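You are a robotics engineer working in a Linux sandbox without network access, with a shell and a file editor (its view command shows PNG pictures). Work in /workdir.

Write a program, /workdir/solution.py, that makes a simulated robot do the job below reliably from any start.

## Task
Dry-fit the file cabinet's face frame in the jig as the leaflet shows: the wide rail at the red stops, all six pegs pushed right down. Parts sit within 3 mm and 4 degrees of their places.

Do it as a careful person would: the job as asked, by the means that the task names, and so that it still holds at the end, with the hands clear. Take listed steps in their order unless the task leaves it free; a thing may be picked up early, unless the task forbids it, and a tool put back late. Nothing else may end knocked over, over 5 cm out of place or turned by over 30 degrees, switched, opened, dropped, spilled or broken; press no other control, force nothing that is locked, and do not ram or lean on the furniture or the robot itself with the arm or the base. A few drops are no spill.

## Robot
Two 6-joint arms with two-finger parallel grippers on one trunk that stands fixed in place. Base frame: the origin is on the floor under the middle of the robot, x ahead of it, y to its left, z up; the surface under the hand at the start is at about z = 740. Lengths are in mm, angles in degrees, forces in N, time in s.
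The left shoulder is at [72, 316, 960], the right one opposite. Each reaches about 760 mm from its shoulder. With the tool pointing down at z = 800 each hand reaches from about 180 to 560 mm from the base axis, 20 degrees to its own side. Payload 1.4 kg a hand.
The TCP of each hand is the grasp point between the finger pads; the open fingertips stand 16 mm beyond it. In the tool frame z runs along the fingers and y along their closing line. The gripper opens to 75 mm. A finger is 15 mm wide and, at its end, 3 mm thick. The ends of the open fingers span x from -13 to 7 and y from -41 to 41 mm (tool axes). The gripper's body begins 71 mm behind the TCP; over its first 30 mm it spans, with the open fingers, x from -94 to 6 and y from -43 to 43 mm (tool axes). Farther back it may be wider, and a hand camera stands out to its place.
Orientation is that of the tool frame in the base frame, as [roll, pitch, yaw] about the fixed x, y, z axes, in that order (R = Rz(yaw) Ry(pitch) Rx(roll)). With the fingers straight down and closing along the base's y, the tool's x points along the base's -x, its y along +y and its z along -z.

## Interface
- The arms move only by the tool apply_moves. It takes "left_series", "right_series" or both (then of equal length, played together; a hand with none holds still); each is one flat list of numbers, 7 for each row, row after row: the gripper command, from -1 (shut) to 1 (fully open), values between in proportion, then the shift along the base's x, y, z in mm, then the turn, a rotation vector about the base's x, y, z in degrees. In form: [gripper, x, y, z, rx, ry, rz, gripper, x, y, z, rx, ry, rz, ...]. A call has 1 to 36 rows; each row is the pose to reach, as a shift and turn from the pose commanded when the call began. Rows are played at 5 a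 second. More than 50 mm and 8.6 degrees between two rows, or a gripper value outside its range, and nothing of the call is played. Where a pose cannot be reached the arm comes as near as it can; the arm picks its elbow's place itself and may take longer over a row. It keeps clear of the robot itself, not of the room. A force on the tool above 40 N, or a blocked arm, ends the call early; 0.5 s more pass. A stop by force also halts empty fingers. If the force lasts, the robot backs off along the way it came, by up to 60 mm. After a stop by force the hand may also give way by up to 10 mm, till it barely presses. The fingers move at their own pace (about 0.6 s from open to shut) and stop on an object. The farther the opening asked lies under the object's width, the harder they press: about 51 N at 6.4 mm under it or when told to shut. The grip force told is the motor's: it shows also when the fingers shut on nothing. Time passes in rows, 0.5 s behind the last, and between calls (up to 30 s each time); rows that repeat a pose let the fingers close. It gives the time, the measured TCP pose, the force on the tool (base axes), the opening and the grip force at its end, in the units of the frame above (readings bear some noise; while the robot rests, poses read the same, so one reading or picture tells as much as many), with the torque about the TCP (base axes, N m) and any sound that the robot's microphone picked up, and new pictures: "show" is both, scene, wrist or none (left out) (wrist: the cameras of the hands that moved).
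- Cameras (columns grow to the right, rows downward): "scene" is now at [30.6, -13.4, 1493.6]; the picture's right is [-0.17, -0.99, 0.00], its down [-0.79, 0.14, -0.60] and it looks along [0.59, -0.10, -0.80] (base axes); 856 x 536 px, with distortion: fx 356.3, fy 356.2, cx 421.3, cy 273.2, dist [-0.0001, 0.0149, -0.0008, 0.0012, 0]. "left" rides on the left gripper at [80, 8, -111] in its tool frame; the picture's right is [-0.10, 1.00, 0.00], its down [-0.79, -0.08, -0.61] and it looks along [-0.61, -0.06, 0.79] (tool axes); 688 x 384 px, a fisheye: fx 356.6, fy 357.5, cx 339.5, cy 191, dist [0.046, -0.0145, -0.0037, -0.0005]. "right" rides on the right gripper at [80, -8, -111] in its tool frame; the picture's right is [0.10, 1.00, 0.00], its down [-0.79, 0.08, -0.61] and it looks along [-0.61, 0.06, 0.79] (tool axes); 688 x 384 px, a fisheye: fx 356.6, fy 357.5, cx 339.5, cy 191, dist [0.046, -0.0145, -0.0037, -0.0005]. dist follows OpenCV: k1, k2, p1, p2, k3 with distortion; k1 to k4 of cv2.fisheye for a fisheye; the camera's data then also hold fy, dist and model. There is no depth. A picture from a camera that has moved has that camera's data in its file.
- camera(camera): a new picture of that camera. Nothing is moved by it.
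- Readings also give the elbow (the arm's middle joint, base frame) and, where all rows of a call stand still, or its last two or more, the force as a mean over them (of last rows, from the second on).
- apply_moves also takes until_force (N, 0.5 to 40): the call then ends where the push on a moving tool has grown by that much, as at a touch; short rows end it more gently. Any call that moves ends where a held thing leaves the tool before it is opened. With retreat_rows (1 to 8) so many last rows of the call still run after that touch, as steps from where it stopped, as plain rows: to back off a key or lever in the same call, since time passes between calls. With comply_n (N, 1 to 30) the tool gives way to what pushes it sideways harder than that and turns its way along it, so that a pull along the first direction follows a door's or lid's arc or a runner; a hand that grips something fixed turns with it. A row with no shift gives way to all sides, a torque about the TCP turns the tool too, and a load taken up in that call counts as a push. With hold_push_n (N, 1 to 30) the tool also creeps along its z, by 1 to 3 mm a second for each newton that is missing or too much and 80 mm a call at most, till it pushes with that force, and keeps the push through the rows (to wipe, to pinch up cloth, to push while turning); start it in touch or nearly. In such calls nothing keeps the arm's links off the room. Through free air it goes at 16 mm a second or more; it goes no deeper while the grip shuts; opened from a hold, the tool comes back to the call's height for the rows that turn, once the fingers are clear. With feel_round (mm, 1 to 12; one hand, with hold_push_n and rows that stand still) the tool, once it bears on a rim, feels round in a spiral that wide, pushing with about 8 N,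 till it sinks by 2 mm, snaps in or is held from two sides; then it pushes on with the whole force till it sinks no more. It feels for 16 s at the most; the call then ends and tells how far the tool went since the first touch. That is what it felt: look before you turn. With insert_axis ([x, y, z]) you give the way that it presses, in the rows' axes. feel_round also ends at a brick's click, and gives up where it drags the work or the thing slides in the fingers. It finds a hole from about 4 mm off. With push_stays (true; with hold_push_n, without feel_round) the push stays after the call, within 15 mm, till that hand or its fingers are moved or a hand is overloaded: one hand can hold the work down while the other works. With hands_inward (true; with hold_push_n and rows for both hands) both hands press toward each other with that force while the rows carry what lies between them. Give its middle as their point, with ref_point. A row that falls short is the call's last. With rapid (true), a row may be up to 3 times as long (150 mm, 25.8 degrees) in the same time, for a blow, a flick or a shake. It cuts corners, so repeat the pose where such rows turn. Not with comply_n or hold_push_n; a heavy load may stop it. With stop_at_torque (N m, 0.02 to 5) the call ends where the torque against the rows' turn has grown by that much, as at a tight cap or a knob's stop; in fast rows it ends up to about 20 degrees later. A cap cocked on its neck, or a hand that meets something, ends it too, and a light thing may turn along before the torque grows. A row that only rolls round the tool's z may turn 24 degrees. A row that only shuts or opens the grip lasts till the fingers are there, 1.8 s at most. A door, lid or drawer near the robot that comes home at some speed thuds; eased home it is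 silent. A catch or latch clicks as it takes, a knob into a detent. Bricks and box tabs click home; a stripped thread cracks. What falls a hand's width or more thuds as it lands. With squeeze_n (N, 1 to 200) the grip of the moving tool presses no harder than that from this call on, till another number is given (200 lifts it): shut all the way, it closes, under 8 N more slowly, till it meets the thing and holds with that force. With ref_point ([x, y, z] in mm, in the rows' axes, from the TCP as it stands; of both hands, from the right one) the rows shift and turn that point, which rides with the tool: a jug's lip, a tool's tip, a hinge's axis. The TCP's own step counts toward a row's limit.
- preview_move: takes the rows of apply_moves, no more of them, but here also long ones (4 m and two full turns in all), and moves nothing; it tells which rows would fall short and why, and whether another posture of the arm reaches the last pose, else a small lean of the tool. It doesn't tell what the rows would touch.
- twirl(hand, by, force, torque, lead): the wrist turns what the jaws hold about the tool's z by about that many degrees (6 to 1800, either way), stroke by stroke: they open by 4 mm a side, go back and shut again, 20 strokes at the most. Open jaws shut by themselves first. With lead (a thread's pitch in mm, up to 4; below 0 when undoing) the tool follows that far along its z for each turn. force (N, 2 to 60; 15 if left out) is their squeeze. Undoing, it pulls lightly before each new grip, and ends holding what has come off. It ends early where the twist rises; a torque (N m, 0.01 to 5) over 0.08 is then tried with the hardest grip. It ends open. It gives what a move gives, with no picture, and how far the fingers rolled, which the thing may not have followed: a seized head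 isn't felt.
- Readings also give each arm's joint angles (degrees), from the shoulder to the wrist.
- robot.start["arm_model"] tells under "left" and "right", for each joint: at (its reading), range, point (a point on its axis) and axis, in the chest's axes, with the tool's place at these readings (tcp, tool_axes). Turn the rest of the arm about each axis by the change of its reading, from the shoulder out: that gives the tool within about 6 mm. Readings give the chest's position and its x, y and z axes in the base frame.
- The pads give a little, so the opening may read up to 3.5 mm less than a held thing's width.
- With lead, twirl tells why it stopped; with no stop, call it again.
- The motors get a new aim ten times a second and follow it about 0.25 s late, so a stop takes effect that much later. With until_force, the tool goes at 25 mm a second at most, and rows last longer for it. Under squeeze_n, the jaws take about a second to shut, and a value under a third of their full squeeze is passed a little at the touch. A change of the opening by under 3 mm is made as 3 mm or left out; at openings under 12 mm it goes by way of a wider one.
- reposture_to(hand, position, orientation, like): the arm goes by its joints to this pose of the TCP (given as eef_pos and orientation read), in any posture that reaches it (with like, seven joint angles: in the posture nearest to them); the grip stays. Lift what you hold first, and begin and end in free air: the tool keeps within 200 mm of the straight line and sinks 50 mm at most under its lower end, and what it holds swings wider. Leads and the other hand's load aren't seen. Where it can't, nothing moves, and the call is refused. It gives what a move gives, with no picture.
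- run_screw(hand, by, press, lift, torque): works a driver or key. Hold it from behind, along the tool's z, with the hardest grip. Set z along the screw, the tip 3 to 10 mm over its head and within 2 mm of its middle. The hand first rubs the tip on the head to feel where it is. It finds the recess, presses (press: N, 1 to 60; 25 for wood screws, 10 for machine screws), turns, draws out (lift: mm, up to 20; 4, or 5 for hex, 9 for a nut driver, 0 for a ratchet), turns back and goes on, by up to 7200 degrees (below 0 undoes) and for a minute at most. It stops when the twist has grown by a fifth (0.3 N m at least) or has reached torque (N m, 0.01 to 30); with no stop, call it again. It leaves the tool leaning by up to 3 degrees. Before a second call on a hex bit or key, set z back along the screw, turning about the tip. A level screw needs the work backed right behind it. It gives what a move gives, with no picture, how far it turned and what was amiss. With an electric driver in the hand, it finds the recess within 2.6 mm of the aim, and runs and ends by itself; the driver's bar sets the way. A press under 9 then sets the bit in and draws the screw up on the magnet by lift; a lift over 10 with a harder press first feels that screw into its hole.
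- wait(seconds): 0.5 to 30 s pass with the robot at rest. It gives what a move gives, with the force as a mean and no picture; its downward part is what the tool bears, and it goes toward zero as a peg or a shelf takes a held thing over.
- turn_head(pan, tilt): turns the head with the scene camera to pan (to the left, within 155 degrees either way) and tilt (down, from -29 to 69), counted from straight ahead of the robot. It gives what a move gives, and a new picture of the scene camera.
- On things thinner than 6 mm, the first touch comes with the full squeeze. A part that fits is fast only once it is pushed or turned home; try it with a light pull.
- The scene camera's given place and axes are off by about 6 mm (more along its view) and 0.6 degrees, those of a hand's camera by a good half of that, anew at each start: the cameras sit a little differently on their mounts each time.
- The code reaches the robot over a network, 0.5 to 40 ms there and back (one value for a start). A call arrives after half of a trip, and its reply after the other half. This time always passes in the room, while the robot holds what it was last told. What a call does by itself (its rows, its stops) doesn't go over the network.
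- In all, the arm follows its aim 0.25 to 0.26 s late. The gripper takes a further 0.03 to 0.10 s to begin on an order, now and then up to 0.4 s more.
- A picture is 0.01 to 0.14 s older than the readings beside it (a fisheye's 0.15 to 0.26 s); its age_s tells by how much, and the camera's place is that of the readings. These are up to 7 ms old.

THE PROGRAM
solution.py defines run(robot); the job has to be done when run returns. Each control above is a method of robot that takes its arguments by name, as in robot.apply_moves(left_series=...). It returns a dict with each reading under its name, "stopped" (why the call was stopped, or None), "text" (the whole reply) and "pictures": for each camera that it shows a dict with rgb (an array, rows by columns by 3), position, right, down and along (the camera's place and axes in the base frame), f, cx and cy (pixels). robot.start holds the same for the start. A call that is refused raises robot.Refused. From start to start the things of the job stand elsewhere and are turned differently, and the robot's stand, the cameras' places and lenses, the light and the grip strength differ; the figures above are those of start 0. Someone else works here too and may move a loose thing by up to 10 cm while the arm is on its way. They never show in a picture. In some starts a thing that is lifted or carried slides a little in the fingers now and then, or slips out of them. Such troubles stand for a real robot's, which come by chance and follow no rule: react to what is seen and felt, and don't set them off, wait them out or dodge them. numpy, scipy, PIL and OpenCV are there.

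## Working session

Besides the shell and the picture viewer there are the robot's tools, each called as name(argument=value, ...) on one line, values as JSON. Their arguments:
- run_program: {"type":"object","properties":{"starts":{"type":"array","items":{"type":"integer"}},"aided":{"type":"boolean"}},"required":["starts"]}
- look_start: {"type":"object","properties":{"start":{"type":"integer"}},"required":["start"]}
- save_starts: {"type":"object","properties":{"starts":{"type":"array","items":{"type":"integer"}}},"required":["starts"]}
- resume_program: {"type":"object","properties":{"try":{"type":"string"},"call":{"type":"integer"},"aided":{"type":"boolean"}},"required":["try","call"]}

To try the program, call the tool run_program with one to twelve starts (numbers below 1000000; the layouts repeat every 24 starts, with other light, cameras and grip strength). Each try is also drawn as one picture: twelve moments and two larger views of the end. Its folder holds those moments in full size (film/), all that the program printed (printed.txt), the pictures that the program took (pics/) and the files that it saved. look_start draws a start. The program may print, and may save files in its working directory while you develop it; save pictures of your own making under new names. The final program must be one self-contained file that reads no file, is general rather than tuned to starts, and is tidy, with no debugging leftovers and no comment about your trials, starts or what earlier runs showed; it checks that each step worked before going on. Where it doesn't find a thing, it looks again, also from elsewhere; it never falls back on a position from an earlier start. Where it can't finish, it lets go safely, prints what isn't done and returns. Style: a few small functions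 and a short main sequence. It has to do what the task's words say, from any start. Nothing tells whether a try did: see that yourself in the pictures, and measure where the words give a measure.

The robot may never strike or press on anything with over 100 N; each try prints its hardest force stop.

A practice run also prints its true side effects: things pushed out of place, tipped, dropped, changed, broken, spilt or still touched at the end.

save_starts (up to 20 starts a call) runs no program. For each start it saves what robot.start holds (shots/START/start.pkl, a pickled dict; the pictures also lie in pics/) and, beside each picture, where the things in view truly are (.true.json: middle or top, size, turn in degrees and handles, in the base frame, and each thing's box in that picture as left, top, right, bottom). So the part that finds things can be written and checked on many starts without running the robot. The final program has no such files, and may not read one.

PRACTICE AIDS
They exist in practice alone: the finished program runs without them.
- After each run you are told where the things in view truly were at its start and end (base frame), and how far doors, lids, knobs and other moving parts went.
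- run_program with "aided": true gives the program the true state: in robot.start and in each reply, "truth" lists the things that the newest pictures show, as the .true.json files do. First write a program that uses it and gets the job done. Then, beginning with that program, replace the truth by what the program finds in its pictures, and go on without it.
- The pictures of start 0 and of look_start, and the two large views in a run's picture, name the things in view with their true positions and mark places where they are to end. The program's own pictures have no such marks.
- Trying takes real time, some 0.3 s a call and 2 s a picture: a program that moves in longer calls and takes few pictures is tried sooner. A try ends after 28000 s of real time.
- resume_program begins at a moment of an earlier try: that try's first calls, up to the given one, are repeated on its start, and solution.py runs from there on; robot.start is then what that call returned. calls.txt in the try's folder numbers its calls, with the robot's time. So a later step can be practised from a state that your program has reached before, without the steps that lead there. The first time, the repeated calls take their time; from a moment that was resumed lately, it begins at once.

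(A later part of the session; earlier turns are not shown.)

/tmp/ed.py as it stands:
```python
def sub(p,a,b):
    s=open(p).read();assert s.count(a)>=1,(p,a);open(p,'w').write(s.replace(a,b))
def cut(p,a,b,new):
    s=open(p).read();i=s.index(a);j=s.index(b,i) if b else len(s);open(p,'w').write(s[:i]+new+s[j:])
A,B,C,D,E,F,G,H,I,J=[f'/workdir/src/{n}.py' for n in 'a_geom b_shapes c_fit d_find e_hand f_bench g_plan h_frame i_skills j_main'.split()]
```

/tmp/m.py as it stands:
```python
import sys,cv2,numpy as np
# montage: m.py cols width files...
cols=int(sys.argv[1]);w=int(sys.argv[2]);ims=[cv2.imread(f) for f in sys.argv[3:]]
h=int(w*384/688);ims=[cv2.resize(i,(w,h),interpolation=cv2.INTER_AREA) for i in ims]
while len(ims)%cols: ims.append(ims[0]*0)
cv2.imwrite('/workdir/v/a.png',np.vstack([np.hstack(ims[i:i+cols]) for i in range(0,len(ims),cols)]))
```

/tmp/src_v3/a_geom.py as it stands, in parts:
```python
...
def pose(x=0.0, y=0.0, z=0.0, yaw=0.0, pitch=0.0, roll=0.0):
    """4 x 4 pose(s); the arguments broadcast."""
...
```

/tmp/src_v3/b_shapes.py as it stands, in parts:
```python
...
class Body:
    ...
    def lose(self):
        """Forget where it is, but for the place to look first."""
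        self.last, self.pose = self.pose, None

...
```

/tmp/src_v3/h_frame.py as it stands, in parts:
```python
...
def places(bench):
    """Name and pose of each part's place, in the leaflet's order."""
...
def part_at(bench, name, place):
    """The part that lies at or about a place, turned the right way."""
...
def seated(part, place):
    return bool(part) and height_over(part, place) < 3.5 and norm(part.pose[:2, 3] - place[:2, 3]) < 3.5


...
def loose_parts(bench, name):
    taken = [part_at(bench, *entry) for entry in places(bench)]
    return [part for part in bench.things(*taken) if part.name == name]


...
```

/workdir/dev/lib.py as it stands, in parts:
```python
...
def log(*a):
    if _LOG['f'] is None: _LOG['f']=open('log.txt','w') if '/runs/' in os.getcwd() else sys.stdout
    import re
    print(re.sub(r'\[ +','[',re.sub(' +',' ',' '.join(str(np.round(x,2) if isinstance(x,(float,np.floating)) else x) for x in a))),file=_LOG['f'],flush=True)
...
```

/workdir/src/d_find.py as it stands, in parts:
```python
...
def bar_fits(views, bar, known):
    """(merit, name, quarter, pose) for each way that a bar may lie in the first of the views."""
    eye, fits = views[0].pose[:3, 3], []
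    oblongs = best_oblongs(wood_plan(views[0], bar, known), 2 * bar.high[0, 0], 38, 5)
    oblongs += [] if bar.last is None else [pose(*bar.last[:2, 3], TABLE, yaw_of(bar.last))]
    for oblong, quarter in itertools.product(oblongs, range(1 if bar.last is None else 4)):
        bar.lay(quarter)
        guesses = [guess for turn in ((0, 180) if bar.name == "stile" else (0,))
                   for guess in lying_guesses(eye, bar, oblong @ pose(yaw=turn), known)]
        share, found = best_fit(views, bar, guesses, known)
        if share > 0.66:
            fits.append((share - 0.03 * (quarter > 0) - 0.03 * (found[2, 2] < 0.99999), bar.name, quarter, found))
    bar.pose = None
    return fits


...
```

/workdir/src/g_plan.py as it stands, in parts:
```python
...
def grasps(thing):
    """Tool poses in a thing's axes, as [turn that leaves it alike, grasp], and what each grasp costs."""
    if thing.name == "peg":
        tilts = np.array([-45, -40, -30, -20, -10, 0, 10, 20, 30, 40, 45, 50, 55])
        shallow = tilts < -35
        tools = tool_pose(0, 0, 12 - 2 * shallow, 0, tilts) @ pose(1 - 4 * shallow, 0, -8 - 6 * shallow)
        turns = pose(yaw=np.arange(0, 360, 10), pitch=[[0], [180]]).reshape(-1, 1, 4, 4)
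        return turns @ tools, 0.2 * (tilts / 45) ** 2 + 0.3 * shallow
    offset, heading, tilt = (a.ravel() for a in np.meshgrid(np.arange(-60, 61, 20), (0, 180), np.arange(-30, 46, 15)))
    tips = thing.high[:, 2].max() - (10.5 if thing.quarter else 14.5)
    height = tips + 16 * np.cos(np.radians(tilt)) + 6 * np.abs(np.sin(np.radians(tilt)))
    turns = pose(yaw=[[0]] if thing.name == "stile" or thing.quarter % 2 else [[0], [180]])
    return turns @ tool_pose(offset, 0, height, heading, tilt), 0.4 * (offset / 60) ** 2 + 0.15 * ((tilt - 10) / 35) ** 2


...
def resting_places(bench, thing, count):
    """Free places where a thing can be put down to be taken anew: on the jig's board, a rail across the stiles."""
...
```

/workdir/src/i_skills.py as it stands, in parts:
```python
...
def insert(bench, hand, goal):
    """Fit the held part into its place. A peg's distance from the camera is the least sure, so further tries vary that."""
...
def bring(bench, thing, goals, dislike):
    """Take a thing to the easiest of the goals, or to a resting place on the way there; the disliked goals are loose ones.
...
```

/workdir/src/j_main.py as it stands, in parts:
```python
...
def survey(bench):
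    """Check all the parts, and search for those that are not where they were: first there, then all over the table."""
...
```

```bash
cd /workdir; for s in 9 10 11 14 15 18; do echo == $s; grep -E "^(SPOILED|TROUBLE|plan|find_bar|nudge )" runs/027_start$s/log.txt | tail -n +6 | sed -E 's/ tool .*//; s/the commanded.*one//; s/(find_bar.*\]) rivals(.{0,90}).*/\1\2/' | cut -c1-190; done
```

```text
== 9
plan stile [490.59 254.65 740. ] 4.39 0 place 10 80 0.07 4.32 to [503.23 -81.16 777.4 ]
find_bar stile 0.94 0 [513.38 -84.34 752.5 -0. -0. -97.92] [('stil', 0, 0.93), ('stil', 2, 0.76), ('stil', 0, 0.94), ('stil', 2, 0.75)]
SPOILED stile 0
plan stile [513.38 -84.34 752.5 ] 4.82 1 place 18 80 0.19 4.63 to [515.92 -144.44 777.4 ]
find_bar stile 0.98 0 [524.71 -150.11 752.5 -0. -0. -128.92] [('stil', 0, 0.98), ('stil', 2, 0.79), ('stil', 0, 0.98), ('stil', 1, 0.72), ('stil', 2, 
SPOILED stile 0
plan stile [524.71 -150.11 752.5 ] 0.1 1 place 0 7 0.05 0.05 to [250.97 -76.42 752.5 ]
plan stile [432.97 -413.63 740. ] 1.1 1 place 5 7 0.06 1.04 to [602.19 -76.6 767.53]
nudge [-11.5 -11.09] [1. -0. 0.] 13.46 45 50 5 0.0
plan wide rail [430.52 327.79 740. ] 0.15 0 place 0 1 0.08 0.07 to [432.08 131.49 752.5 ]
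plan narrow rail [396.48 -476.11 740. ] 0.06 1 place 0 1 0.03 0.03 to [431.92 -177.31 752.5 ]
plan narrow rail [487.48 -600.24 740. ] 0.1 1 place 0 1 0.05 0.05 to [431.86 -290.61 752.5 ]
== 10
plan stile [591.01 245.45 740. ] 0.1 0 place 0 7 0.05 0.05 to [300.58 -80.41 752.5 ]
plan stile [529.48 -399.22 740. ] 1.71 1 place 45 7 0.03 1.67 to [450.63 -157.3 752.5 ]
plan stile [450.63 -157.3 752.5 ] 1.04 1 place 6 7 0.05 0.99 to [651.03 -80.33 769. ]
nudge [-10.53 -10.29] [1. 0. 0.] 12.64 30 50 5 0.0
plan wide rail [487.23 309.49 740. ] 0.44 0 place 2 80 0.03 0.41 to [481.55 45.06 802.78]
find_bar wide rail 0.74 2 [414.95 157.17 765.16 0.27 3.7 2.79] [('wide', 0, 0.71), ('wide', 2, 0.74)]
SPOILED wide rail 2
plan wide rail [414.95 157.17 765.16] 0.34 0 place 9 80 0.01 0.33 to [481.58 -93.58 803.13]
find_bar wide rail 0.75 2 [438.2 50.55 763.82 0.67 3.37 25.13] [('wide', 0, 0.69), ('wide', 2, 0.74), ('wide', 0, 0.69), ('wide', 2, 0.75)]
SPOILED wide rail 2
plan wide rail [438.2 50.55 763.82] 0.25 0 place 1 240 0.0 0.25 to [481.57 -51.92 802.97]
find_bar wide rail 0.68 0 [442.06 98.42 761.66 -4.84 3.54 -11.14] [('wide', 0, 0.68), ('wide', 1, 0.6)]
plan wide rail [442.06 98.42 761.66] 0.03 0 place 0 1 0.0 0.03 to [481.53 127.63 752.5 ]
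plan narrow rail [523.03 -489.28 740. ] 0.1 1 place 0 1 0.05 0.05 to [481.6 -181.17 752.5 ]
plan narrow rail [575.62 -605.69 740. ] 0.26 1 place 0 1 0.16 0.1 to [481.62 -294.47 752.5 ]
== 11
plan stile [587.06 336.86 740. ] 0.1 0 place 0 7 0.05 0.05 to [300.55 15.47 752.5 ]
plan stile [485.72 -307.86 740. ] 1.84 1 place 95 7 0.03 1.81 to [466.89 -117.75 752.5 ]
plan stile [466.89 -117.75 752.5 ] 1.18 0 place 6 7 0.12 1.05 to [651. 15.76 769. ]
nudge [-11.02 -10.04] [1. 0. 0.] 12.78 -30 50 5 0.0
plan wide rail [543.17 409.51 740. ] 0.1 0 place 0 1 0.05 0.05 to [481.37 223.62 752.5 ]
plan narrow rail [490.15 -382.98 740. ] 0.2 1 place 1 80 0.03 0.17 to [481.55 10.28 796.8 ]
find_bar narrow rail 0.93 1 [475.57 -5.26 771.48 -0.52 -0. 0.1 ] [('narr', 1, 0.93), ('narr', 3, 0.85), ('narr', 1, 0.7), ('narr', 3, 0.74)]
SPOILED narrow rail 1
plan narrow rail [475.57 -5.26 771.48] 0.22 1 place 1 80 0.03 0.19 to [481.54 20. 786.38]
find_bar narrow rail 0.86 2 [480.69 -7.35 770.89 0.67 -0.08 0.35] [('narr', 0, 0.76), ('narr', 2, 0.86)]
SPOILED narrow rail 2
plan narrow rail [480.69 -7.35 770.89] 0.17 1 place 8 240 0.02 0.14 to [481.47 107.47 796.97]
find_bar narrow rail 0.82 3 [472.22 96.05 771.5 6.76 -0.02 0.16] [('narr', 1, 0.73), ('narr', 3, 0.82), ('narr', 1, 0.69), ('narr', 3, 0.71)]
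plan narrow rail [472.22 96.05 771.5 ] 0.27 0 place 92 120 0.08 0.19 to [481.44 145.38 786.56]
find_bar narrow rail 0.89 0 [477.74 128.89 765.88 7.24 1.59 -0.7 ] [('narr', 0, 0.83), ('narr', 2, 0.67), ('narr', 0, 0.89)]
plan narrow rail [477.74 128.89 765.88] 0.18 0 place 0 1 0.08 0.1 to [481.63 -85.18 752.5 ]
plan narrow rail [474.1 -481.22 740. ] 0.06 1 place 0 1 0.03 0.03 to [481.72 -198.48 752.5 ]
TROUBLE the right arm stopped: stopped in row 8 (right hand): the held thing left the tool;  call 324
find_bar narrow rail 0.81 0 [474.09 -401.94 740. 0. 0. -9.02] [('narr', 0, 0.81), ('narr', 0, 0.81)]
plan narrow rail [474.09 -401.94 740. ] 0.06 1 place 0 1 0.03 0.03 to [481.72 -198.48 752.5 ]
== 14
plan stile [512.55 246.68 740. ] 4.41 0 place 14 80 0.09 4.32 to [552.91 -85.37 777.4 ]
find_bar stile 0.96 0 [563.13 -90.39 752.5 -0. -0. -97.68] [('stil', 0, 0.96), ('stil', 2, 0.74), ('stil', 0, 0.96), ('stil', 2, 0.79)]
SPOILED stile 0
plan stile [563.13 -90.39 752.5 ] 0.26 1 place 0 7 0.15 0.1 to [300.65 -80.69 752.5 ]
plan stile [508.79 -418.45 740. ] 1.53 1 place 6 7 0.17 1.36 to [651.1 -80.79 769. ]
TROUBLE the right arm stopped: stopped in row 16 (right hand): the held thing left the tool;  call 91
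find_bar stile 0.9 0 [497.6 -333.78 757.73 5.99 2.86 -18.56] [('stil', 0, 0.9), ('stil', 2, 0.73)]
plan stile [497.6 -333.78 757.73] 1.33 1 place 6 7 0.21 1.12 to [651.1 -80.79 769. ]
nudge [-9.65 -16.91] [1. -0. 0.] 16.86 30 50 5 0.0
plan wide rail [491.87 332.36 740. ] 0.06 0 place 0 1 0.03 0.03 to [481.71 127.26 752.5 ]
plan narrow rail [515.66 -485.11 740. ] 0.08 1 place 0 1 0.05 0.03 to [481.62 -181.54 752.5 ]
plan narrow rail [546.07 -578.68 740. ] 0.2 1 place 0 1 0.1 0.1 to [481.59 -294.84 752.5 ]
== 15
plan stile [486.75 387.13 740. ] 0.06 0 place 0 7 0.03 0.03 to [250.82 73.51 752.5 ]
plan stile [477.45 -246.16 740. ] 1.51 1 place 89 7 0.03 1.48 to [442.23 -54.98 752.5 ]
plan stile [442.23 -54.98 752.5 ] 0.85 0 place 4 7 0.05 0.8 to [602.68 73.52 766. ]
nudge [-11.13 -13.35] [1. 0. 0.] 14.26 -45 50 5 0.0
plan wide rail [422.6 464.73 740. ] 0.06 0 place 0 1 0.03 0.03 to [431.82 281.52 752.5 ]
plan narrow rail [415.26 -336.47 740. ] 0.2 1 place 1 80 0.03 0.17 to [431.82 68.18 796.8 ]
find_bar narrow rail 0.88 1 [445.09 54.75 771.42 3.31 -0.01 -0.17] [('narr', 1, 0.88), ('narr', 3, 0.83), ('narr', 0, 0.64), ('narr', 1, 0.83), ('narr', 3, 
SPOILED narrow rail 1
plan narrow rail [445.09 54.75 771.42] 0.13 0 place 2 120 0.01 0.12 to [431.82 86.54 786.56]
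find_bar narrow rail 0.94 0 [433.07 112.62 767.72 4.32 -2.13 0.09] [('narr', 0, 0.94), ('narr', 1, 0.6), ('narr', 2, 0.73)]
plan narrow rail [433.07 112.62 767.72] 0.08 0 place 0 1 0.02 0.05 to [431.83 -27.28 752.5 ]
TROUBLE the narrow rail is not where it was call 228
find_bar narrow rail 0.93 0 [433.03 112.44 767.87 4.07 -2.14 0.07] [('narr', 0, 0.93), ('narr', 1, 0.6), ('narr', 2, 0.7), ('narr', 0, 0.86), ('narr', 2, 0.
plan narrow rail [433.03 112.44 767.87] 0.08 0 place 0 1 0.02 0.05 to [431.83 -27.28 752.5 ]
plan narrow rail [580.37 -427.74 740. ] 0.1 1 place 0 1 0.05 0.05 to [431.83 -140.58 752.5 ]
== 18
plan stile [481.44 395.19 740. ] 0.36 0 place 0 7 0.33 0.03 to [251.24 68.3 752.5 ]
plan stile [530.34 -244.39 740. ] 1.52 1 place 116 7 0.05 1.47 to [417.68 -64.8 752.5 ]
plan stile [417.68 -64.8 752.5 ] 0.85 0 place 4 7 0.05 0.79 to [603.09 68.84 766. ]
TROUBLE the left arm stopped: stopped in row 8 (left hand): the held thing left the tool;  call 131
find_bar stile 0.95 0 [412.81 -62.96 752.5 0. 0. -64.76] [('stil', 0, 0.95), ('stil', 2, 0.75), ('stil', 0, 0.95), ('stil', 2, 0.75)]
plan stile [412.81 -62.96 752.5 ] 0.85 0 place 4 7 0.05 0.79 to [603.09 68.84 766. ]
TROUBLE the left arm stopped: stopped in row 7 (left hand): the held thing left the tool;  call 150
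find_bar stile 0.94 0 [408.18 -59.35 752.5 0. 0. -65.09] [('stil', 0, 0.94), ('stil', 2, 0.75), ('stil', 0, 0.93), ('stil', 2, 0.76)]
plan stile [408.18 -59.35 752.5 ] 0.85 0 place 4 7 0.05 0.79 to [603.09 68.84 766. ]
plan stile [606.17 68.86 756.11] 11.54 0 place 3 7 10.64 0.9 to [603.59 68.84 764.42]
TROUBLE no hand can move the stile from where it is call 188
find_bar stile 0.97 0 [606.08 68.97 756.78 -10.55 9.78 -90.08] [('stil', 0, 0.97), ('stil', 1, 0.82), ('stil', 2, 0.86), ('stil', 3, 0.83), ('stil', 0, 
nudge [-13.64 -10.87] [1. 0. 0.] 14.77 15 50 5 0.0
plan wide rail [439.25 456.19 740. ] 0.44 0 place 8 80 0.03 0.41 to [432.26 53.66 802.78]
find_bar wide rail 0.96 0 [393.1 255.12 760.47 -1.59 3.81 40.14] [('wide', 0, 0.96), ('wide', 2, 0.9)]
SPOILED wide rail 0
plan wide rail [393.1 255.12 760.47] 0.03 0 place 0 1 0.0 0.03 to [431.92 276.58 752.5 ]
TROUBLE the left arm stopped: stopped in row 12 (left hand): the held thing left the tool;  call 257
find_bar wide rail 0.92 2 [419.74 275.79 752.5 0. 0. 27.24] [('wide', 0, 0.9), ('wide', 1, 0.68), ('wide', 2, 0.92), ('wide', 0, 0.9), ('wide', 2, 0.
plan wide rail [419.74 275.79 752.5 ] 0.25 0 place 28 240 0.0 0.25 to [432.26 54.51 802.97]
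TROUBLE the wide rail is not where it was call 268
find_bar wide rail 0.92 0 [408.41 269.33 763.43 1.17 3.16 27.33] [('wide', 0, 0.92), ('wide', 1, 0.61), ('wide', 2, 0.91), ('wide', 0, 0.91), ('wide', 2, 
plan wide rail [408.41 269.33 763.43] 0.03 0 place 0 1 0.0 0.03 to [431.92 276.58 752.5 ]
TROUBLE the wide rail would not go in call 351
find_bar wide rail 0.87 2 [437.36 79.35 770.62 2.29 -0.13 0.06] [('wide', 0, 0.87), ('wide', 2, 0.87), ('wide', 0, 0.87), ('wide', 2, 0.81)]
plan wide rail [437.36 79.35 770.62] 0.25 0 place 28 240 0.0 0.25 to [432.26 54.51 802.97]
find_bar wide rail 0.83 3 [429.14 69.8 771.76 -0.19 -0.85 -179.7 ] [('wide', 1, 0.82), ('wide', 3, 0.83)]
plan wide rail [429.14 69.8 771.76] 0.12 0 place 5 120 0.0 0.12 to [432.07 179.43 786.56]
find_bar wide rail 0.88 0 [432.31 207.85 761.52 -0.26 -0.08 -179.56] [('wide', 0, 0.86), ('wide', 0, 0.84), ('wide', 2, 0.62), ('wide', 0, 0.88)]
plan wide rail [432.31 207.85 761.52] 0.03 0 place 0 1 0.0 0.03 to [431.92 276.58 752.5 ]
plan narrow rail [541.67 -362.14 740. ] 0.1 1 place 0 1 0.05 0.05 to [432.4 -32.22 752.5 ]
plan narrow rail [421.69 -441.01 740. ] 0.06 1 place 0 1 0.03 0.03 to [432.57 -145.52 752.5 ]
```

```bash
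cd /workdir; python - <<'E'
exec(open('/tmp/ed.py').read())
sub(G,"(10.5 if thing.quarter else 14.5)","(9.5 if thing.quarter else 14.5)")
sub(D,"share - 0.03 * (quarter > 0)","share - 0.01 * (quarter > 0)")
E
cat > solution.py <<'E'
import sys; sys.path.insert(0,'/workdir/dev')
import lib
from lib import *
st=int(os.getcwd().split('start')[-1])
which,turns,upto={20:('stile',2,1),21:('stile',2,1),22:('stile',2,1),13:('stile',2,1),0:('wide rail',2,3),16:('wide rail',2,3)}[st]
orig=lib.fit_bar;state={'n':0,'k':0}
def spoil(bench,name,place):
    if name==which and state['n']<turns and state['k']<5:
        bar=min(loose_parts(bench,name),key=lambda b:(-b.quarter,norm(b.pose[:2,3]-bench.jig.pose[:2,3])))
        margin=np.array([7,11]);roll=max(45,np.degrees(np.arctan2(bar.width,bar.high[:,2].max())))+margin;edge=bar.width/2
        goals=(resting_places(bench,bar,40)[:,None]@pose(0,-edge,7,roll=roll)@pose(y=edge)).reshape(-1,4,4)
        bar.tries=3;bar.quarter=bar.quarter or 4
        if bring(bench,bar,goals,np.tile(20/margin**2,len(goals)//2)):
            state['k']+=1;bar.lose();survey(bench);log('SPOILED',name,bar.quarter)
            if bar.quarter==2: state['n']=2
        bar.tries=0
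    else: orig(bench,name,place)
lib.fit_bar=spoil
lib.open_places=lambda b:[(n,p) for n,p in places(b)[:upto] if not seated(part_at(b,n,p),p)]
E
```

```text
(no output)
```

run_program(starts=[20,21,22,13,0,16], aided=true)

```text
start 20: the program crashed; ended at 754 s after 298 calls; force stops 0; side effects: none; picture: runs/028_start20/film.png
truly, at the start (base frame, mm): maple stile middle [486.0, 388.0, 750.0], turned -1.0 degrees; maple stile middle [493.0, -260.0, 750.0], turned -3.0 degrees; wide maple rail middle [497.0, 478.0, 749.0], turned -84.0 degrees; narrow maple rail middle [444.0, -335.0, 749.0], turned -87.0 degrees; narrow maple rail middle [499.0, -432.0, 749.0], turned -90.0 degrees; walnut peg middle [431.0, 612.0, 760.0], turned -103.0 degrees; walnut peg middle [387.0, 555.0, 766.0], turned -90.0 degrees; walnut peg middle [429.0, 555.0, 766.0], turned -90.0 degrees; walnut peg middle [471.0, 555.0, 766.0], turned -90.0 degrees; walnut peg middle [513.0, 555.0, 766.0], turned -90.0 degrees; walnut peg middle [555.0, 555.0, 766.0], turned -90.0 degrees
truly, at the end (base frame, mm): maple stile middle [564.0, 63.0, 762.0], turned -96.0 degrees; maple stile middle [529.0, 66.0, 773.0], turned -96.0 degrees; wide maple rail middle [497.0, 478.0, 749.0], turned -84.0 degrees; narrow maple rail middle [444.0, -335.0, 749.0], turned -87.0 degrees; narrow maple rail middle [499.0, -432.0, 749.0], turned -90.0 degrees; walnut peg middle [431.0, 612.0, 760.0], turned -103.0 degrees; walnut peg middle [387.0, 555.0, 766.0], turned -90.0 degrees; walnut peg middle [429.0, 555.0, 766.0], turned -90.0 degrees; walnut peg middle [471.0, 555.0, 766.0], turned -90.0 degrees; walnut peg middle [513.0, 555.0, 766.0], turned -90.0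 degrees; walnut peg middle [555.0, 555.0, 766.0], turned -90.0 degrees; thin back panel middle [505.0, -730.0, 791.0], turned 0.0 degrees; plywood partition middle [425.0, -790.0, 794.0], turned -90.0 degrees
Traceback (most recent call last):
  File "/workdir/src/j_main.py", line 116, in run
    assemble(bench)
    ~~~~~~~~^^^^^^^
  File "/workdir/src/j_main.py", line 105, in assemble
    fit_bar(bench, *todo[0])
    ~~~~~~~^^^^^^^^^^^^^^^^^
  File "solution.py", line 9, in spoil
    bar=min(loose_parts(bench,name),key=lambda b:(-b.quarter,norm(b.pose[:2,3]-bench.jig.pose[:2,3])))
ValueError: min() iterable argument is empty

start 21: the program ran to its end; ended at 371 s after 195 calls; force stops 0; side effects: none; picture: runs/028_start21/film.png
truly, at the start (base frame, mm): maple stile middle [498.0, 234.0, 750.0], turned -2.0 degrees; maple stile middle [453.0, -407.0, 750.0], turned -1.0 degrees; wide maple rail middle [540.0, 321.0, 749.0], turned -86.0 degrees; narrow maple rail middle [437.0, -476.0, 749.0], turned -90.0 degrees; narrow maple rail middle [521.0, -581.0, 749.0], turned -97.0 degrees; walnut peg middle [333.0, 465.0, 760.0], turned 106.0 degrees; walnut peg middle [294.0, 492.0, 760.0], turned -5.0 degrees; walnut peg middle [379.0, 405.0, 766.0], turned -90.0 degrees; walnut peg middle [421.0, 405.0, 766.0], turned -90.0 degrees; walnut peg middle [463.0, 405.0, 766.0], turned -90.0 degrees; walnut peg middle [505.0, 405.0, 766.0], turned -90.0 degrees
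truly, at the end (base frame, mm): maple stile middle [251.0, -80.0, 762.0], turned -90.0 degrees; maple stile middle [453.0, -407.0, 750.0], turned -1.0 degrees; wide maple rail middle [540.0, 321.0, 749.0], turned -86.0 degrees; narrow maple rail middle [437.0, -476.0, 749.0], turned -90.0 degrees; narrow maple rail middle [521.0, -581.0, 749.0], turned -97.0 degrees; walnut peg middle [333.0, 465.0, 760.0], turned 106.0 degrees; walnut peg middle [294.0, 492.0, 760.0], turned -5.0 degrees; walnut peg middle [379.0, 405.0, 766.0], turned -90.0 degrees; walnut peg middle [421.0, 405.0, 766.0], turned -90.0 degrees; walnut peg middle [463.0, 405.0, 766.0], turned -90.0 degrees; walnut peg middle [505.0, 405.0, 766.0], turned -90.0 degrees
The face frame is fitted and pegged.

start 22: the program ran to its end; ended at 2083 s after 834 calls; force stops 0; side effects: none; picture: runs/028_start22/film.png
truly, at the start (base frame, mm): maple stile middle [519.0, 289.0, 750.0], turned -2.0 degrees; maple stile middle [517.0, -344.0, 750.0], turned 1.0 degrees; wide maple rail middle [486.0, 364.0, 749.0], turned -91.0 degrees; narrow maple rail middle [479.0, -424.0, 749.0], turned -91.0 degrees; narrow maple rail middle [543.0, -484.0, 749.0], turned 91.0 degrees; walnut peg middle [272.0, 470.0, 760.0], turned 159.0 degrees; walnut peg middle [387.0, 455.0, 766.0], turned -90.0 degrees; walnut peg middle [429.0, 455.0, 766.0], turned -90.0 degrees; walnut peg middle [471.0, 455.0, 766.0], turned -90.0 degrees; walnut peg middle [531.0, 423.0, 760.0], turned 144.0 degrees; walnut peg middle [555.0, 455.0, 766.0], turned -90.0 degrees
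truly, at the end (base frame, mm): maple stile middle [631.0, 3.0, 777.0], turned -66.0 degrees; maple stile middle [541.0, -29.0, 762.0], turned 11.0 degrees; wide maple rail middle [486.0, 364.0, 749.0], turned -91.0 degrees; narrow maple rail middle [479.0, -424.0, 749.0], turned -91.0 degrees; narrow maple rail middle [543.0, -484.0, 749.0], turned 91.0 degrees; walnut peg middle [272.0, 470.0, 760.0], turned 159.0 degrees; walnut peg middle [387.0, 455.0, 766.0], turned -90.0 degrees; walnut peg middle [429.0, 455.0, 766.0], turned -90.0 degrees; walnut peg middle [471.0, 455.0, 766.0], turned -90.0 degrees; walnut peg middle [531.0, 423.0, 760.0], turned 144.0 degrees; walnut peg middle [555.0, 455.0, 766.0], turned -90.0 degrees
Starting over with a new look: something is in the way to the stile
Starting over with a new look: something is in the way to the stile
Starting over with a new look: something is in the way to the stile
Starting over with a new look: something is in the way to the stile
Starting over with a new look: something is in the way to the stile
Starting over with a new look: something is in the way to the stile
Starting over with a new look: something is in the way to the stile
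Starting over with a new look: something is in the way to the stile
Starting over with a new look: something is in the way to the stile
Starting over with a new look: something is in the way to the stile
Starting over with a new look: the stile is not where it was
Starting over with a new look: something is in the way to the stile
Starting over with a new look: something is in the way to the stile
Starting over with a new look: something is in the way to the stile
Starting over with a new look: something is in the way to the stile
Starting over with a new look: something is in the way to the stile
Starting over with a new look: something is in the way to the stile
Starting over with a new look: there is no stile left to try
Starting over with a new look: there is no stile left to try
Starting over with a new look: there is no stile left to try
Not in place: stile

start 13: the program ran to its end; ended at 385 s after 205 calls; force stops 0; side effects: none; picture: runs/028_start13/film.png
truly, at the start (base frame, mm): maple stile middle [583.0, 431.0, 750.0], turned -2.0 degrees; maple stile middle [543.0, -205.0, 750.0], turned -1.0 degrees; wide maple rail middle [445.0, 524.0, 749.0], turned -88.0 degrees; narrow maple rail middle [506.0, -283.0, 749.0], turned -87.0 degrees; narrow maple rail middle [472.0, -374.0, 749.0], turned -84.0 degrees; walnut peg middle [251.0, 665.0, 760.0], turned 171.0 degrees; walnut peg middle [387.0, 605.0, 766.0], turned -90.0 degrees; walnut peg middle [429.0, 605.0, 766.0], turned -90.0 degrees; walnut peg middle [471.0, 605.0, 766.0], turned -90.0 degrees; walnut peg middle [513.0, 605.0, 766.0], turned -90.0 degrees; walnut peg middle [555.0, 605.0, 766.0], turned -90.0 degrees; thin back panel middle [505.0,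 -680.0, 791.0], turned 0.0 degrees; plywood partition middle [425.0, -740.0, 794.0], turned -90.0 degrees
truly, at the end (base frame, mm): maple stile middle [301.0, 120.0, 762.0], turned -90.0 degrees; maple stile middle [543.0, -205.0, 750.0], turned -1.0 degrees; wide maple rail middle [445.0, 524.0, 749.0], turned -88.0 degrees; narrow maple rail middle [506.0, -283.0, 749.0], turned -87.0 degrees; narrow maple rail middle [472.0, -374.0, 749.0], turned -84.0 degrees; walnut peg middle [251.0, 665.0, 760.0], turned 171.0 degrees; walnut peg middle [387.0, 605.0, 766.0], turned -90.0 degrees; walnut peg middle [429.0, 605.0, 766.0], turned -90.0 degrees; walnut peg middle [471.0, 605.0, 766.0], turned -90.0 degrees; walnut peg middle [513.0, 605.0, 766.0], turned -90.0 degrees; walnut peg middle [555.0, 605.0, 766.0], turned -90.0 degrees; plywood partition middle [425.0, -740.0, 794.0], turned -90.0 degrees; right grooved side middle [425.0, -800.0, 794.0], turned -90.0 degrees; thin back panel middle [505.0, -680.0, 791.0], turned 0.0 degrees
The face frame is fitted and pegged.

start 0: the program ran to its end; ended at 544 s after 338 calls; force stops 0; side effects: none; picture: runs/028_start0/film.png
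truly, at the start (base frame, mm): maple stile middle [537.0, 233.0, 750.0], turned -177.0 degrees; maple stile middle [533.0, -415.0, 750.0], turned -2.0 degrees; wide maple rail middle [478.0, 313.0, 749.0], turned -91.0 degrees; narrow maple rail middle [465.0, -501.0, 749.0], turned -90.0 degrees; narrow maple rail middle [482.0, -604.0, 749.0], turned -78.0 degrees; walnut peg middle [365.0, 429.0, 760.0], turned 2.0 degrees; walnut peg middle [387.0, 405.0, 766.0], turned -90.0 degrees; walnut peg middle [429.0, 405.0, 766.0], turned -90.0 degrees; walnut peg middle [500.0, 370.0, 760.0], turned 24.0 degrees; walnut peg middle [513.0, 405.0, 766.0], turned -90.0 degrees; walnut peg middle [555.0, 405.0, 766.0], turned -90.0 degrees
truly, at the end (base frame, mm): maple stile middle [301.0, -80.0, 762.0], turned -90.0 degrees; maple stile middle [663.0, -80.0, 762.0], turned -90.0 degrees; wide maple rail middle [483.0, 129.0, 761.0], turned -90.0 degrees; narrow maple rail middle [465.0, -501.0, 749.0], turned -90.0 degrees; narrow maple rail middle [482.0, -604.0, 749.0], turned -78.0 degrees; walnut peg middle [365.0, 429.0, 760.0], turned 2.0 degrees; walnut peg middle [387.0, 405.0, 766.0], turned -90.0 degrees; walnut peg middle [429.0, 405.0, 766.0], turned -90.0 degrees; walnut peg middle [500.0, 370.0, 760.0], turned 24.0 degrees; walnut peg middle [513.0, 405.0, 766.0], turned -90.0 degrees; walnut peg middle [555.0, 405.0, 766.0], turned -90.0 degrees
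The face frame is fitted and pegged.

start 16: the program ran to its end; ended at 980 s after 479 calls; force stops 0; side effects: none; picture: runs/028_start16/film.png
truly, at the start (base frame, mm): maple stile middle [671.0, 225.0, 750.0], turned 178.0 degrees; maple stile middle [546.0, -407.0, 750.0], turned 2.0 degrees; wide maple rail middle [446.0, 328.0, 749.0], turned -95.0 degrees; narrow maple rail middle [443.0, -507.0, 749.0], turned -95.0 degrees; narrow maple rail middle [502.0, -594.0, 749.0], turned 88.0 degrees; walnut peg middle [289.0, 444.0, 760.0], turned 154.0 degrees; walnut peg middle [466.0, 461.0, 760.0], turned 7.0 degrees; walnut peg middle [429.0, 405.0, 766.0], turned -90.0 degrees; walnut peg middle [471.0, 405.0, 766.0], turned -90.0 degrees; walnut peg middle [513.0, 405.0, 766.0], turned -90.0 degrees; walnut peg middle [555.0, 405.0, 766.0], turned -90.0 degrees
truly, at the end (base frame, mm): maple stile middle [301.0, -80.0, 762.0], turned -90.0 degrees; maple stile middle [663.0, -80.0, 762.0], turned -90.0 degrees; wide maple rail middle [480.0, 64.0, 781.0], turned 90.0 degrees; narrow maple rail middle [443.0, -507.0, 749.0], turned -95.0 degrees; narrow maple rail middle [502.0, -594.0, 749.0], turned 88.0 degrees; walnut peg middle [289.0, 444.0, 760.0], turned 154.0 degrees; walnut peg middle [466.0, 461.0, 760.0], turned 7.0 degrees; walnut peg middle [429.0, 405.0, 766.0], turned -90.0 degrees; walnut peg middle [471.0, 405.0, 766.0], turned -90.0 degrees; walnut peg middle [513.0, 405.0, 766.0], turned -90.0 degrees; walnut peg middle [555.0, 405.0, 766.0], turned -90.0 degrees
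Starting over with a new look: the wide rail is not where it was
Starting over with a new look: the wide rail is not where it was
Starting over with a new look: the wide rail is not where it was
Starting over with a new look: the wide rail is not where it was
Starting over with a new look: the wide rail is not where it was
Starting over with a new look: the wide rail is not where it was
Starting over with a new look: the wide rail is not where it was
Starting over with a new look: the wide rail is not where it was
Starting over with a new look: the wide rail is not where it was
Starting over with a new look: the wide rail is not where it was
Starting over with a new look: the wide rail is not where it was
Starting over with a new look: the wide rail is not where it was
Starting over with a new look: the wide rail is not where it was
Starting over with a new look: the wide rail is not where it was
Starting over with a new look: the wide rail is not where it was
Starting over with a new look: the wide rail is not where it was
Starting over with a new look: the wide rail is not where it was
Starting over with a new look: the wide rail is not where it was
Starting over with a new look: there is no wide rail left to try
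Starting over with a new look: there is no wide rail left to try
Not in place: wide rail
```

```bash
cd /workdir; for s in 20 21 22 13 0 16; do echo == $s; grep -E "^(SPOILED|TROUBLE|plan|find_bar|nudge | target)" runs/028_start$s/log.txt | tail -n +6 | sed -E 's/ tool .*//; s/the commanded.*one//; s/(find_bar.*\]) rivals(.{0,60}).*/\1\2/' | cut -c1-150 | awk '!/^ target/ || $2<0.7' | head -24; done
```

```text
== 20
plan stile [485.83 387.43 740. ] 2.36 0 place 14 80 0.04 2.33 to [552.62 65.54 777.4 ]
 target 0.66 [1.37 1.02 0.21 0.5 -0.26 0.74]
SPOILED stile 3
plan stile [492.78 -259.1 740. ] 2.39 1 place 4 80 0.06 2.33 to [432.99 85.91 777.4 ]
find_bar stile 0.84 0 [443.56 92.01 762.6 1.89 -4.09 -64.1 ] [('stil', 0, 0.84)]
SPOILED stile 0
plan stile [443.5 92. 762.6] 2.32 0 place 14 80 0.01 2.31 to [552.62 65.54 777.4 ]
SPOILED stile 4
== 21
plan stile [498.53 237.58 740. ] 2.32 0 place 8 80 0.01 2.31 to [503.24 -80.76 777.4 ]
find_bar stile 0.96 0 [513.56 -82.61 752.5 -0. -0. -96.84] [('stil', 0, 0.96), ('stil', 2, 0.8), ('stil', 0, 0.96), ('
SPOILED stile 0
plan stile [513.56 -82.61 752.5 ] 2.7 1 place 16 80 0.17 2.52 to [515.98 -144.03 777.4 ]
find_bar stile 0.98 0 [524.45 -150.77 752.5 -0. -0. -128.86] [('stil', 0, 0.98), ('stil', 2, 0.83), ('stil', 0, 0.98), (
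SPOILED stile 0
plan stile [524.45 -150.77 752.5 ] 2.55 1 place 16 80 0.03 2.52 to [515.98 -144.03 777.4 ]
find_bar stile 0.99 0 [524.67 -151.2 752.5 -0. -0. -128.78] [('stil', 0, 0.99), ('stil', 2, 0.85), ('stil', 0, 0.99), (
SPOILED stile 0
plan stile [524.67 -151.2 752.5 ] 2.55 1 place 16 80 0.03 2.52 to [515.98 -144.03 777.4 ]
find_bar stile 0.98 0 [524.54 -150.68 752.5 -0. -0. -128.84] [('stil', 0, 0.98), ('stil', 2, 0.84), ('stil', 0, 0.98), (
SPOILED stile 0
plan stile [524.54 -150.68 752.5 ] 2.55 1 place 16 80 0.03 2.52 to [515.98 -144.03 777.4 ]
find_bar stile 0.99 0 [525.17 -150.99 752.5 -0. -0. -128.76] [('stil', 0, 0.99), ('stil', 2, 0.83), ('stil', 0, 0.99), (
SPOILED stile 0
plan stile [525.17 -150.99 752.5 ] 0.1 1 place 0 7 0.05 0.05 to [250.99 -76.21 752.5 ]
== 22
plan stile [517.25 -347.37 740. ] 2.37 1 place 28 80 0.04 2.33 to [594.41 -12.18 777.4 ]
find_bar stile 0.86 0 [604.7 -8.75 756.63 0.3 -1.33 -67.36] [('stil', 0, 0.86), ('stil', 3, 0.71), ('stil', 0, 0.84), (
SPOILED stile 0
plan stile [604.7 -8.75 756.63] 3.36 0 place 112 80 0.29 3.08 to [455.09 -95.59 752.5 ]
plan stile [455.09 -95.59 752.5 ] 2.31 1 place 12 80 0.01 2.31 to [552.77 -38.4 777.4 ]
 target 0.51 [6.22 -0.29 -2.13 0.13 -0.02 0.9 ]
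find_bar stile 0.67 0 [576.02 61.55 752.62 -0.02 -1.46 83.41] [('stil', 0, 0.67)]
SPOILED stile 0
plan stile [576.02 61.55 752.62] 3.49 1 place 81 80 0.41 3.08 to [383.81 17.36 752.5 ]
 target 0.5 [0.86 0.36 -2.37 -1.09 0.69 -0.38]
plan stile [383.81 17.36 752.5 ] 2.31 0 place 0 80 0.01 2.31 to [427.2 -44.57 777.4 ]
 target 0.57 [4.89 0.61 -0.7 -0.25 0.71 -2.57]
SPOILED stile 3
plan stile [519.01 285.52 740. ] 2.5 0 place 4 80 0.0 2.5 to [433.16 -17.87 777.4 ]
find_bar stile 0.83 0 [447.32 -16.38 769.42 -2.51 -3.41 -62.62] [('stil', 0, 0.83), ('stil', 2, 0.68)]
SPOILED stile 3
plan stile [447.2 -15.6 769.42] 2.36 1 place 30 80 0.05 2.31 to [594.41 -12.18 777.4 ]
find_bar stile 0.9 0 [624.01 0.38 766.79 -22.52 12.27 -64.99] [('stil', 0, 0.9)]
SPOILED stile 0
plan stile [625.42 1.58 766.79] 5.42 0 place 0 7 5.12 0.3 to [300.51 -33.84 752.5 ]
TROUBLE something is in the way to the stile call 459
find_bar stile 0.75 2 [538.04 -30.41 780.63 9.38 -7.78 -167.77] [('stil', 0, 0.65), ('stil', 2, 0.75)]
plan stile [622.01 0.45 768.71] 5.53 0 place 0 7 5.23 0.3 to [300.51 -33.84 752.5 ]
TROUBLE something is in the way to the stile call 474
== 13
plan stile [583.96 424.3 740. ] 2.7 0 place 26 80 0.11 2.59 to [571.1 110.1 777.4]
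find_bar stile 0.89 0 [577.77 111.44 758.88 0.46 -0.9 -56.28] [('stil', 0, 0.89), ('stil', 2, 0.63), ('stil', 0, 0.89), (
SPOILED stile 0
plan stile [577.77 111.44 758.88] 2.88 0 place 26 80 0.29 2.59 to [571.1 110.1 777.4]
find_bar stile 0.89 0 [580.12 113.76 755.93 0.89 -1.53 -56.76] [('stil', 0, 0.89), ('stil', 2, 0.63), ('stil', 0, 0.88)]
SPOILED stile 0
plan stile [580.12 113.76 755.93] 2.85 0 place 26 80 0.26 2.59 to [571.1 110.1 777.4]
find_bar stile 0.89 0 [580.38 113.36 756.07 0.98 -1.54 -56.78] [('stil', 0, 0.89), ('stil', 2, 0.63), ('stil', 0, 0.89)]
SPOILED stile 0
plan stile [580.38 113.36 756.07] 2.86 0 place 26 80 0.27 2.59 to [571.1 110.1 777.4]
find_bar stile 0.9 0 [579.65 113.87 756.13 0.94 -1.59 -56.73] [('stil', 0, 0.9), ('stil', 2, 0.65), ('stil', 0, 0.9), ('s
SPOILED stile 0
plan stile [579.65 113.87 756.13] 2.84 0 place 26 80 0.25 2.59 to [571.1 110.1 777.4]
find_bar stile 0.9 0 [578.22 112.25 759. 0.64 -0.83 -56.88] [('stil', 0, 0.9), ('stil', 2, 0.64), ('stil', 0, 0.9), ('s
SPOILED stile 0
plan stile [578.22 112.25 759. ] 0.1 0 place 0 7 0.05 0.05 to [301.44 113.79 752.5 ]
== 0
plan stile [537.46 239.06 740. ] 0.76 0 place 35 7 0.07 0.69 to [402.55 59.85 752.5 ]
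plan stile [402.55 59.85 752.5 ] 0.06 0 place 0 7 0.03 0.03 to [300.94 -73.53 752.5 ]
plan stile [532.28 -408.39 740. ] 1.72 1 place 46 7 0.04 1.69 to [450.87 -150.65 752.5 ]
plan stile [450.87 -150.65 752.5 ] 1.05 1 place 6 7 0.05 1.0 to [651.39 -73.97 769. ]
nudge [-13.67 -12.15] [1. -0. 0.] 14.62 30 50 5 0.0
plan wide rail [478.41 319.3 740. ] 0.38 0 place 9 80 0.07 0.3 to [481.92 -86.97 803.13]
find_bar wide rail 0.86 3 [470.65 -77.45 771.59 -5.58 -0.05 0.28] [('wide', 1, 0.85), ('wide', 3, 0.86), ('wide', 1, 0.74), (
SPOILED wide rail 3
plan wide rail [470.65 -77.45 771.59] 0.21 1 place 1 80 0.02 0.19 to [481.94 -69.38 786.38]
find_bar wide rail 0.88 0 [477.27 -99.87 767.14 -3.97 1.56 -0.39] [('wide', 0, 0.88)]
SPOILED wide rail 0
plan wide rail [477.27 -99.87 767.14] 0.39 1 place 7 80 0.01 0.38 to [482.04 12.35 803.13]
find_bar wide rail 0.98 1 [473.94 -1.39 771.47 -0.11 0. 0.02] [('wide', 0, 0.63), ('wide', 1, 0.98), ('wide', 3, 0.85), (
SPOILED wide rail 1
plan wide rail [473.94 -1.39 771.47] 0.21 1 place 1 80 0.02 0.19 to [481.94 -69.38 786.38]
find_bar wide rail 0.88 2 [478.95 -100.19 769.94 -1.36 -0.13 -0.67] [('wide', 0, 0.85), ('wide', 2, 0.88)]
SPOILED wide rail 2
plan wide rail [478.95 -100.19 769.94] 0.25 1 place 7 240 0.0 0.25 to [482.04 12.75 802.97]
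find_bar wide rail 0.95 0 [470.79 -100.49 767.27 -3.12 1.5 -1.72] [('wide', 0, 0.95), ('wide', 2, 0.77)]
plan wide rail [470.79 -100.49 767.27] 0.26 0 place 0 1 0.16 0.1 to [482.2 134.24 752.5 ]
== 16
plan stile [670.32 228.55 740. ] 1.33 0 place 16 7 0.49 0.85 to [441.12 -97.44 752.5 ]
plan stile [441.12 -97.44 752.5 ] 0.06 1 place 0 7 0.03 0.03 to [300.59 -76.56 752.5 ]
plan stile [545.61 -403.07 740. ] 1.68 1 place 15 7 0.04 1.63 to [500.18 -224.6 752.5 ]
plan stile [500.18 -224.6 752.5 ] 1.0 1 place 6 7 0.05 0.95 to [651.05 -76.5 769. ]
nudge [-8.66 -10.24] [1. 0. 0.] 11.77 45 50 5 0.0
plan wide rail [445.37 331.36 740. ] 0.31 0 place 9 80 0.01 0.3 to [481.6 -89.74 803.13]
find_bar wide rail 0.85 3 [472.83 -80.07 771.54 -5.59 -0.04 0.44] [('wide', 1, 0.83), ('wide', 3, 0.85), ('wide', 1, 0.73), (
SPOILED wide rail 3
plan wide rail [472.83 -80.07 771.54] 0.2 1 place 1 80 0.03 0.17 to [481.59 -72.15 786.38]
find_bar wide rail 1.0 0 [482.97 -100.96 752.5 0. 0. -0.82] [('wide', 0, 1.0), ('wide', 2, 0.71), ('wide', 0, 1.0), ('w
SPOILED wide rail 0
plan wide rail [482.97 -100.96 752.5 ] 0.38 1 place 7 80 0.0 0.38 to [481.58 9.59 803.13]
 target 0.69 [13.69 6.4 0.37 0. -0. -0.6 ]
find_bar wide rail 0.91 0 [465.23 24.02 752.5 0. 0. -1.91] [('wide', 0, 0.91), ('wide', 2, 0.73), ('wide', 0, 0.91), (
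SPOILED wide rail 0
plan wide rail [465.23 24.02 752.5 ] 0.44 0 place 3 80 0.03 0.4 to [481.57 50.61 803.13]
 target 0.63 [14.84 -4.53 0.4 -0. 0. 0.65]
TROUBLE the wide rail is not where it was call 254
find_bar wide rail 0.91 0 [465.2 24.17 752.5 0. 0. 178.22] [('wide', 0, 0.91), ('wide', 2, 0.73), ('wide', 0, 0.91), (
plan wide rail [465.2 24.17 752.5 ] 0.44 0 place 3 80 0.03 0.4 to [481.57 50.61 803.13]
 target 0.62 [14.45 0.94 0.43 0. -0. -0.21]
TROUBLE the wide rail is not where it was call 264
find_bar wide rail 0.91 0 [465.23 24.03 752.5 0. 0. -1.8 ] [('wide', 0, 0.91), ('wide', 2, 0.73), ('wide', 0, 0.91), (
plan wide rail [465.23 24.03 752.5 ] 0.44 0 place 3 80 0.03 0.4 to [481.57 50.61 803.13]
```

```bash
cd /workdir; grep -E "^(SPOILED|TRUTH|lowered| pic|look)" runs/028_start20/log.txt | cut -c1-110| sed -n '8,24p'; python /tmp/m.py 2 760 runs/028_start20/o007_0.jpg runs/028_start20/o008_0.jpg runs/028_start20/o009_0.jpg runs/028_start20/o010_0.jpg
```

```text
look left [0.22 0.78 -0.42 0.69 -1.95 -0.55] jig 0.88/306 holder 0.73/73 stile 0.95/112 wide r 0.83/50 narrow 
 pic 5
look left [-3.15 0.29 6.39 0.19 -1.86 0.06] jig 0.83/214 holder 0.89/52 stile 0.95/112 wide r 0.83/28 narrow 0
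 pic 6
lowered [2.99 -1.22 6.5 0.03 -1.17 0.08]
TRUTH [563.0, 63.0, 762.0] -96.0 0 [752.0, 771.0] est [543.72 66.51 780.58] -96.26 jig [481.35 70.04]
 pic 7
look left [0.36 -1.13 0.9 0.55 -2.05 -0.52] jig 0.89/245 stile 0.95/49 narrow 0.95/27 narrow 0.91/18
 pic 8
look left [-1.63 -0.58 2.28 1.13 -1.49 -0.57] jig 0.99/48 holder 0.77/98 wide r 0.85/41 peg 0.76/14 peg 0.92/7
 pic 9
look left [-2.89 -0.46 1.21 1.26 -1.47 -0.7 ] holder 0.79/102 wide r 0.89/52 peg 1.00/14 peg 1.00/14 peg 0.96/
 pic 10
look left [-2.64 0.12 1.7 1.31 -1.52 -0.71] holder 0.86/101 wide r 1.00/25 peg 1.00/15 peg 0.78/14 peg 0.96/17
 pic 11
look left [-2.58 1.37 1.98 1.3 -1.23 -0.38] jig 0.93/5 holder 0.74/57 wide r 0.97/36 peg 0.80/19 peg 0.89/19 p
 pic 12
```

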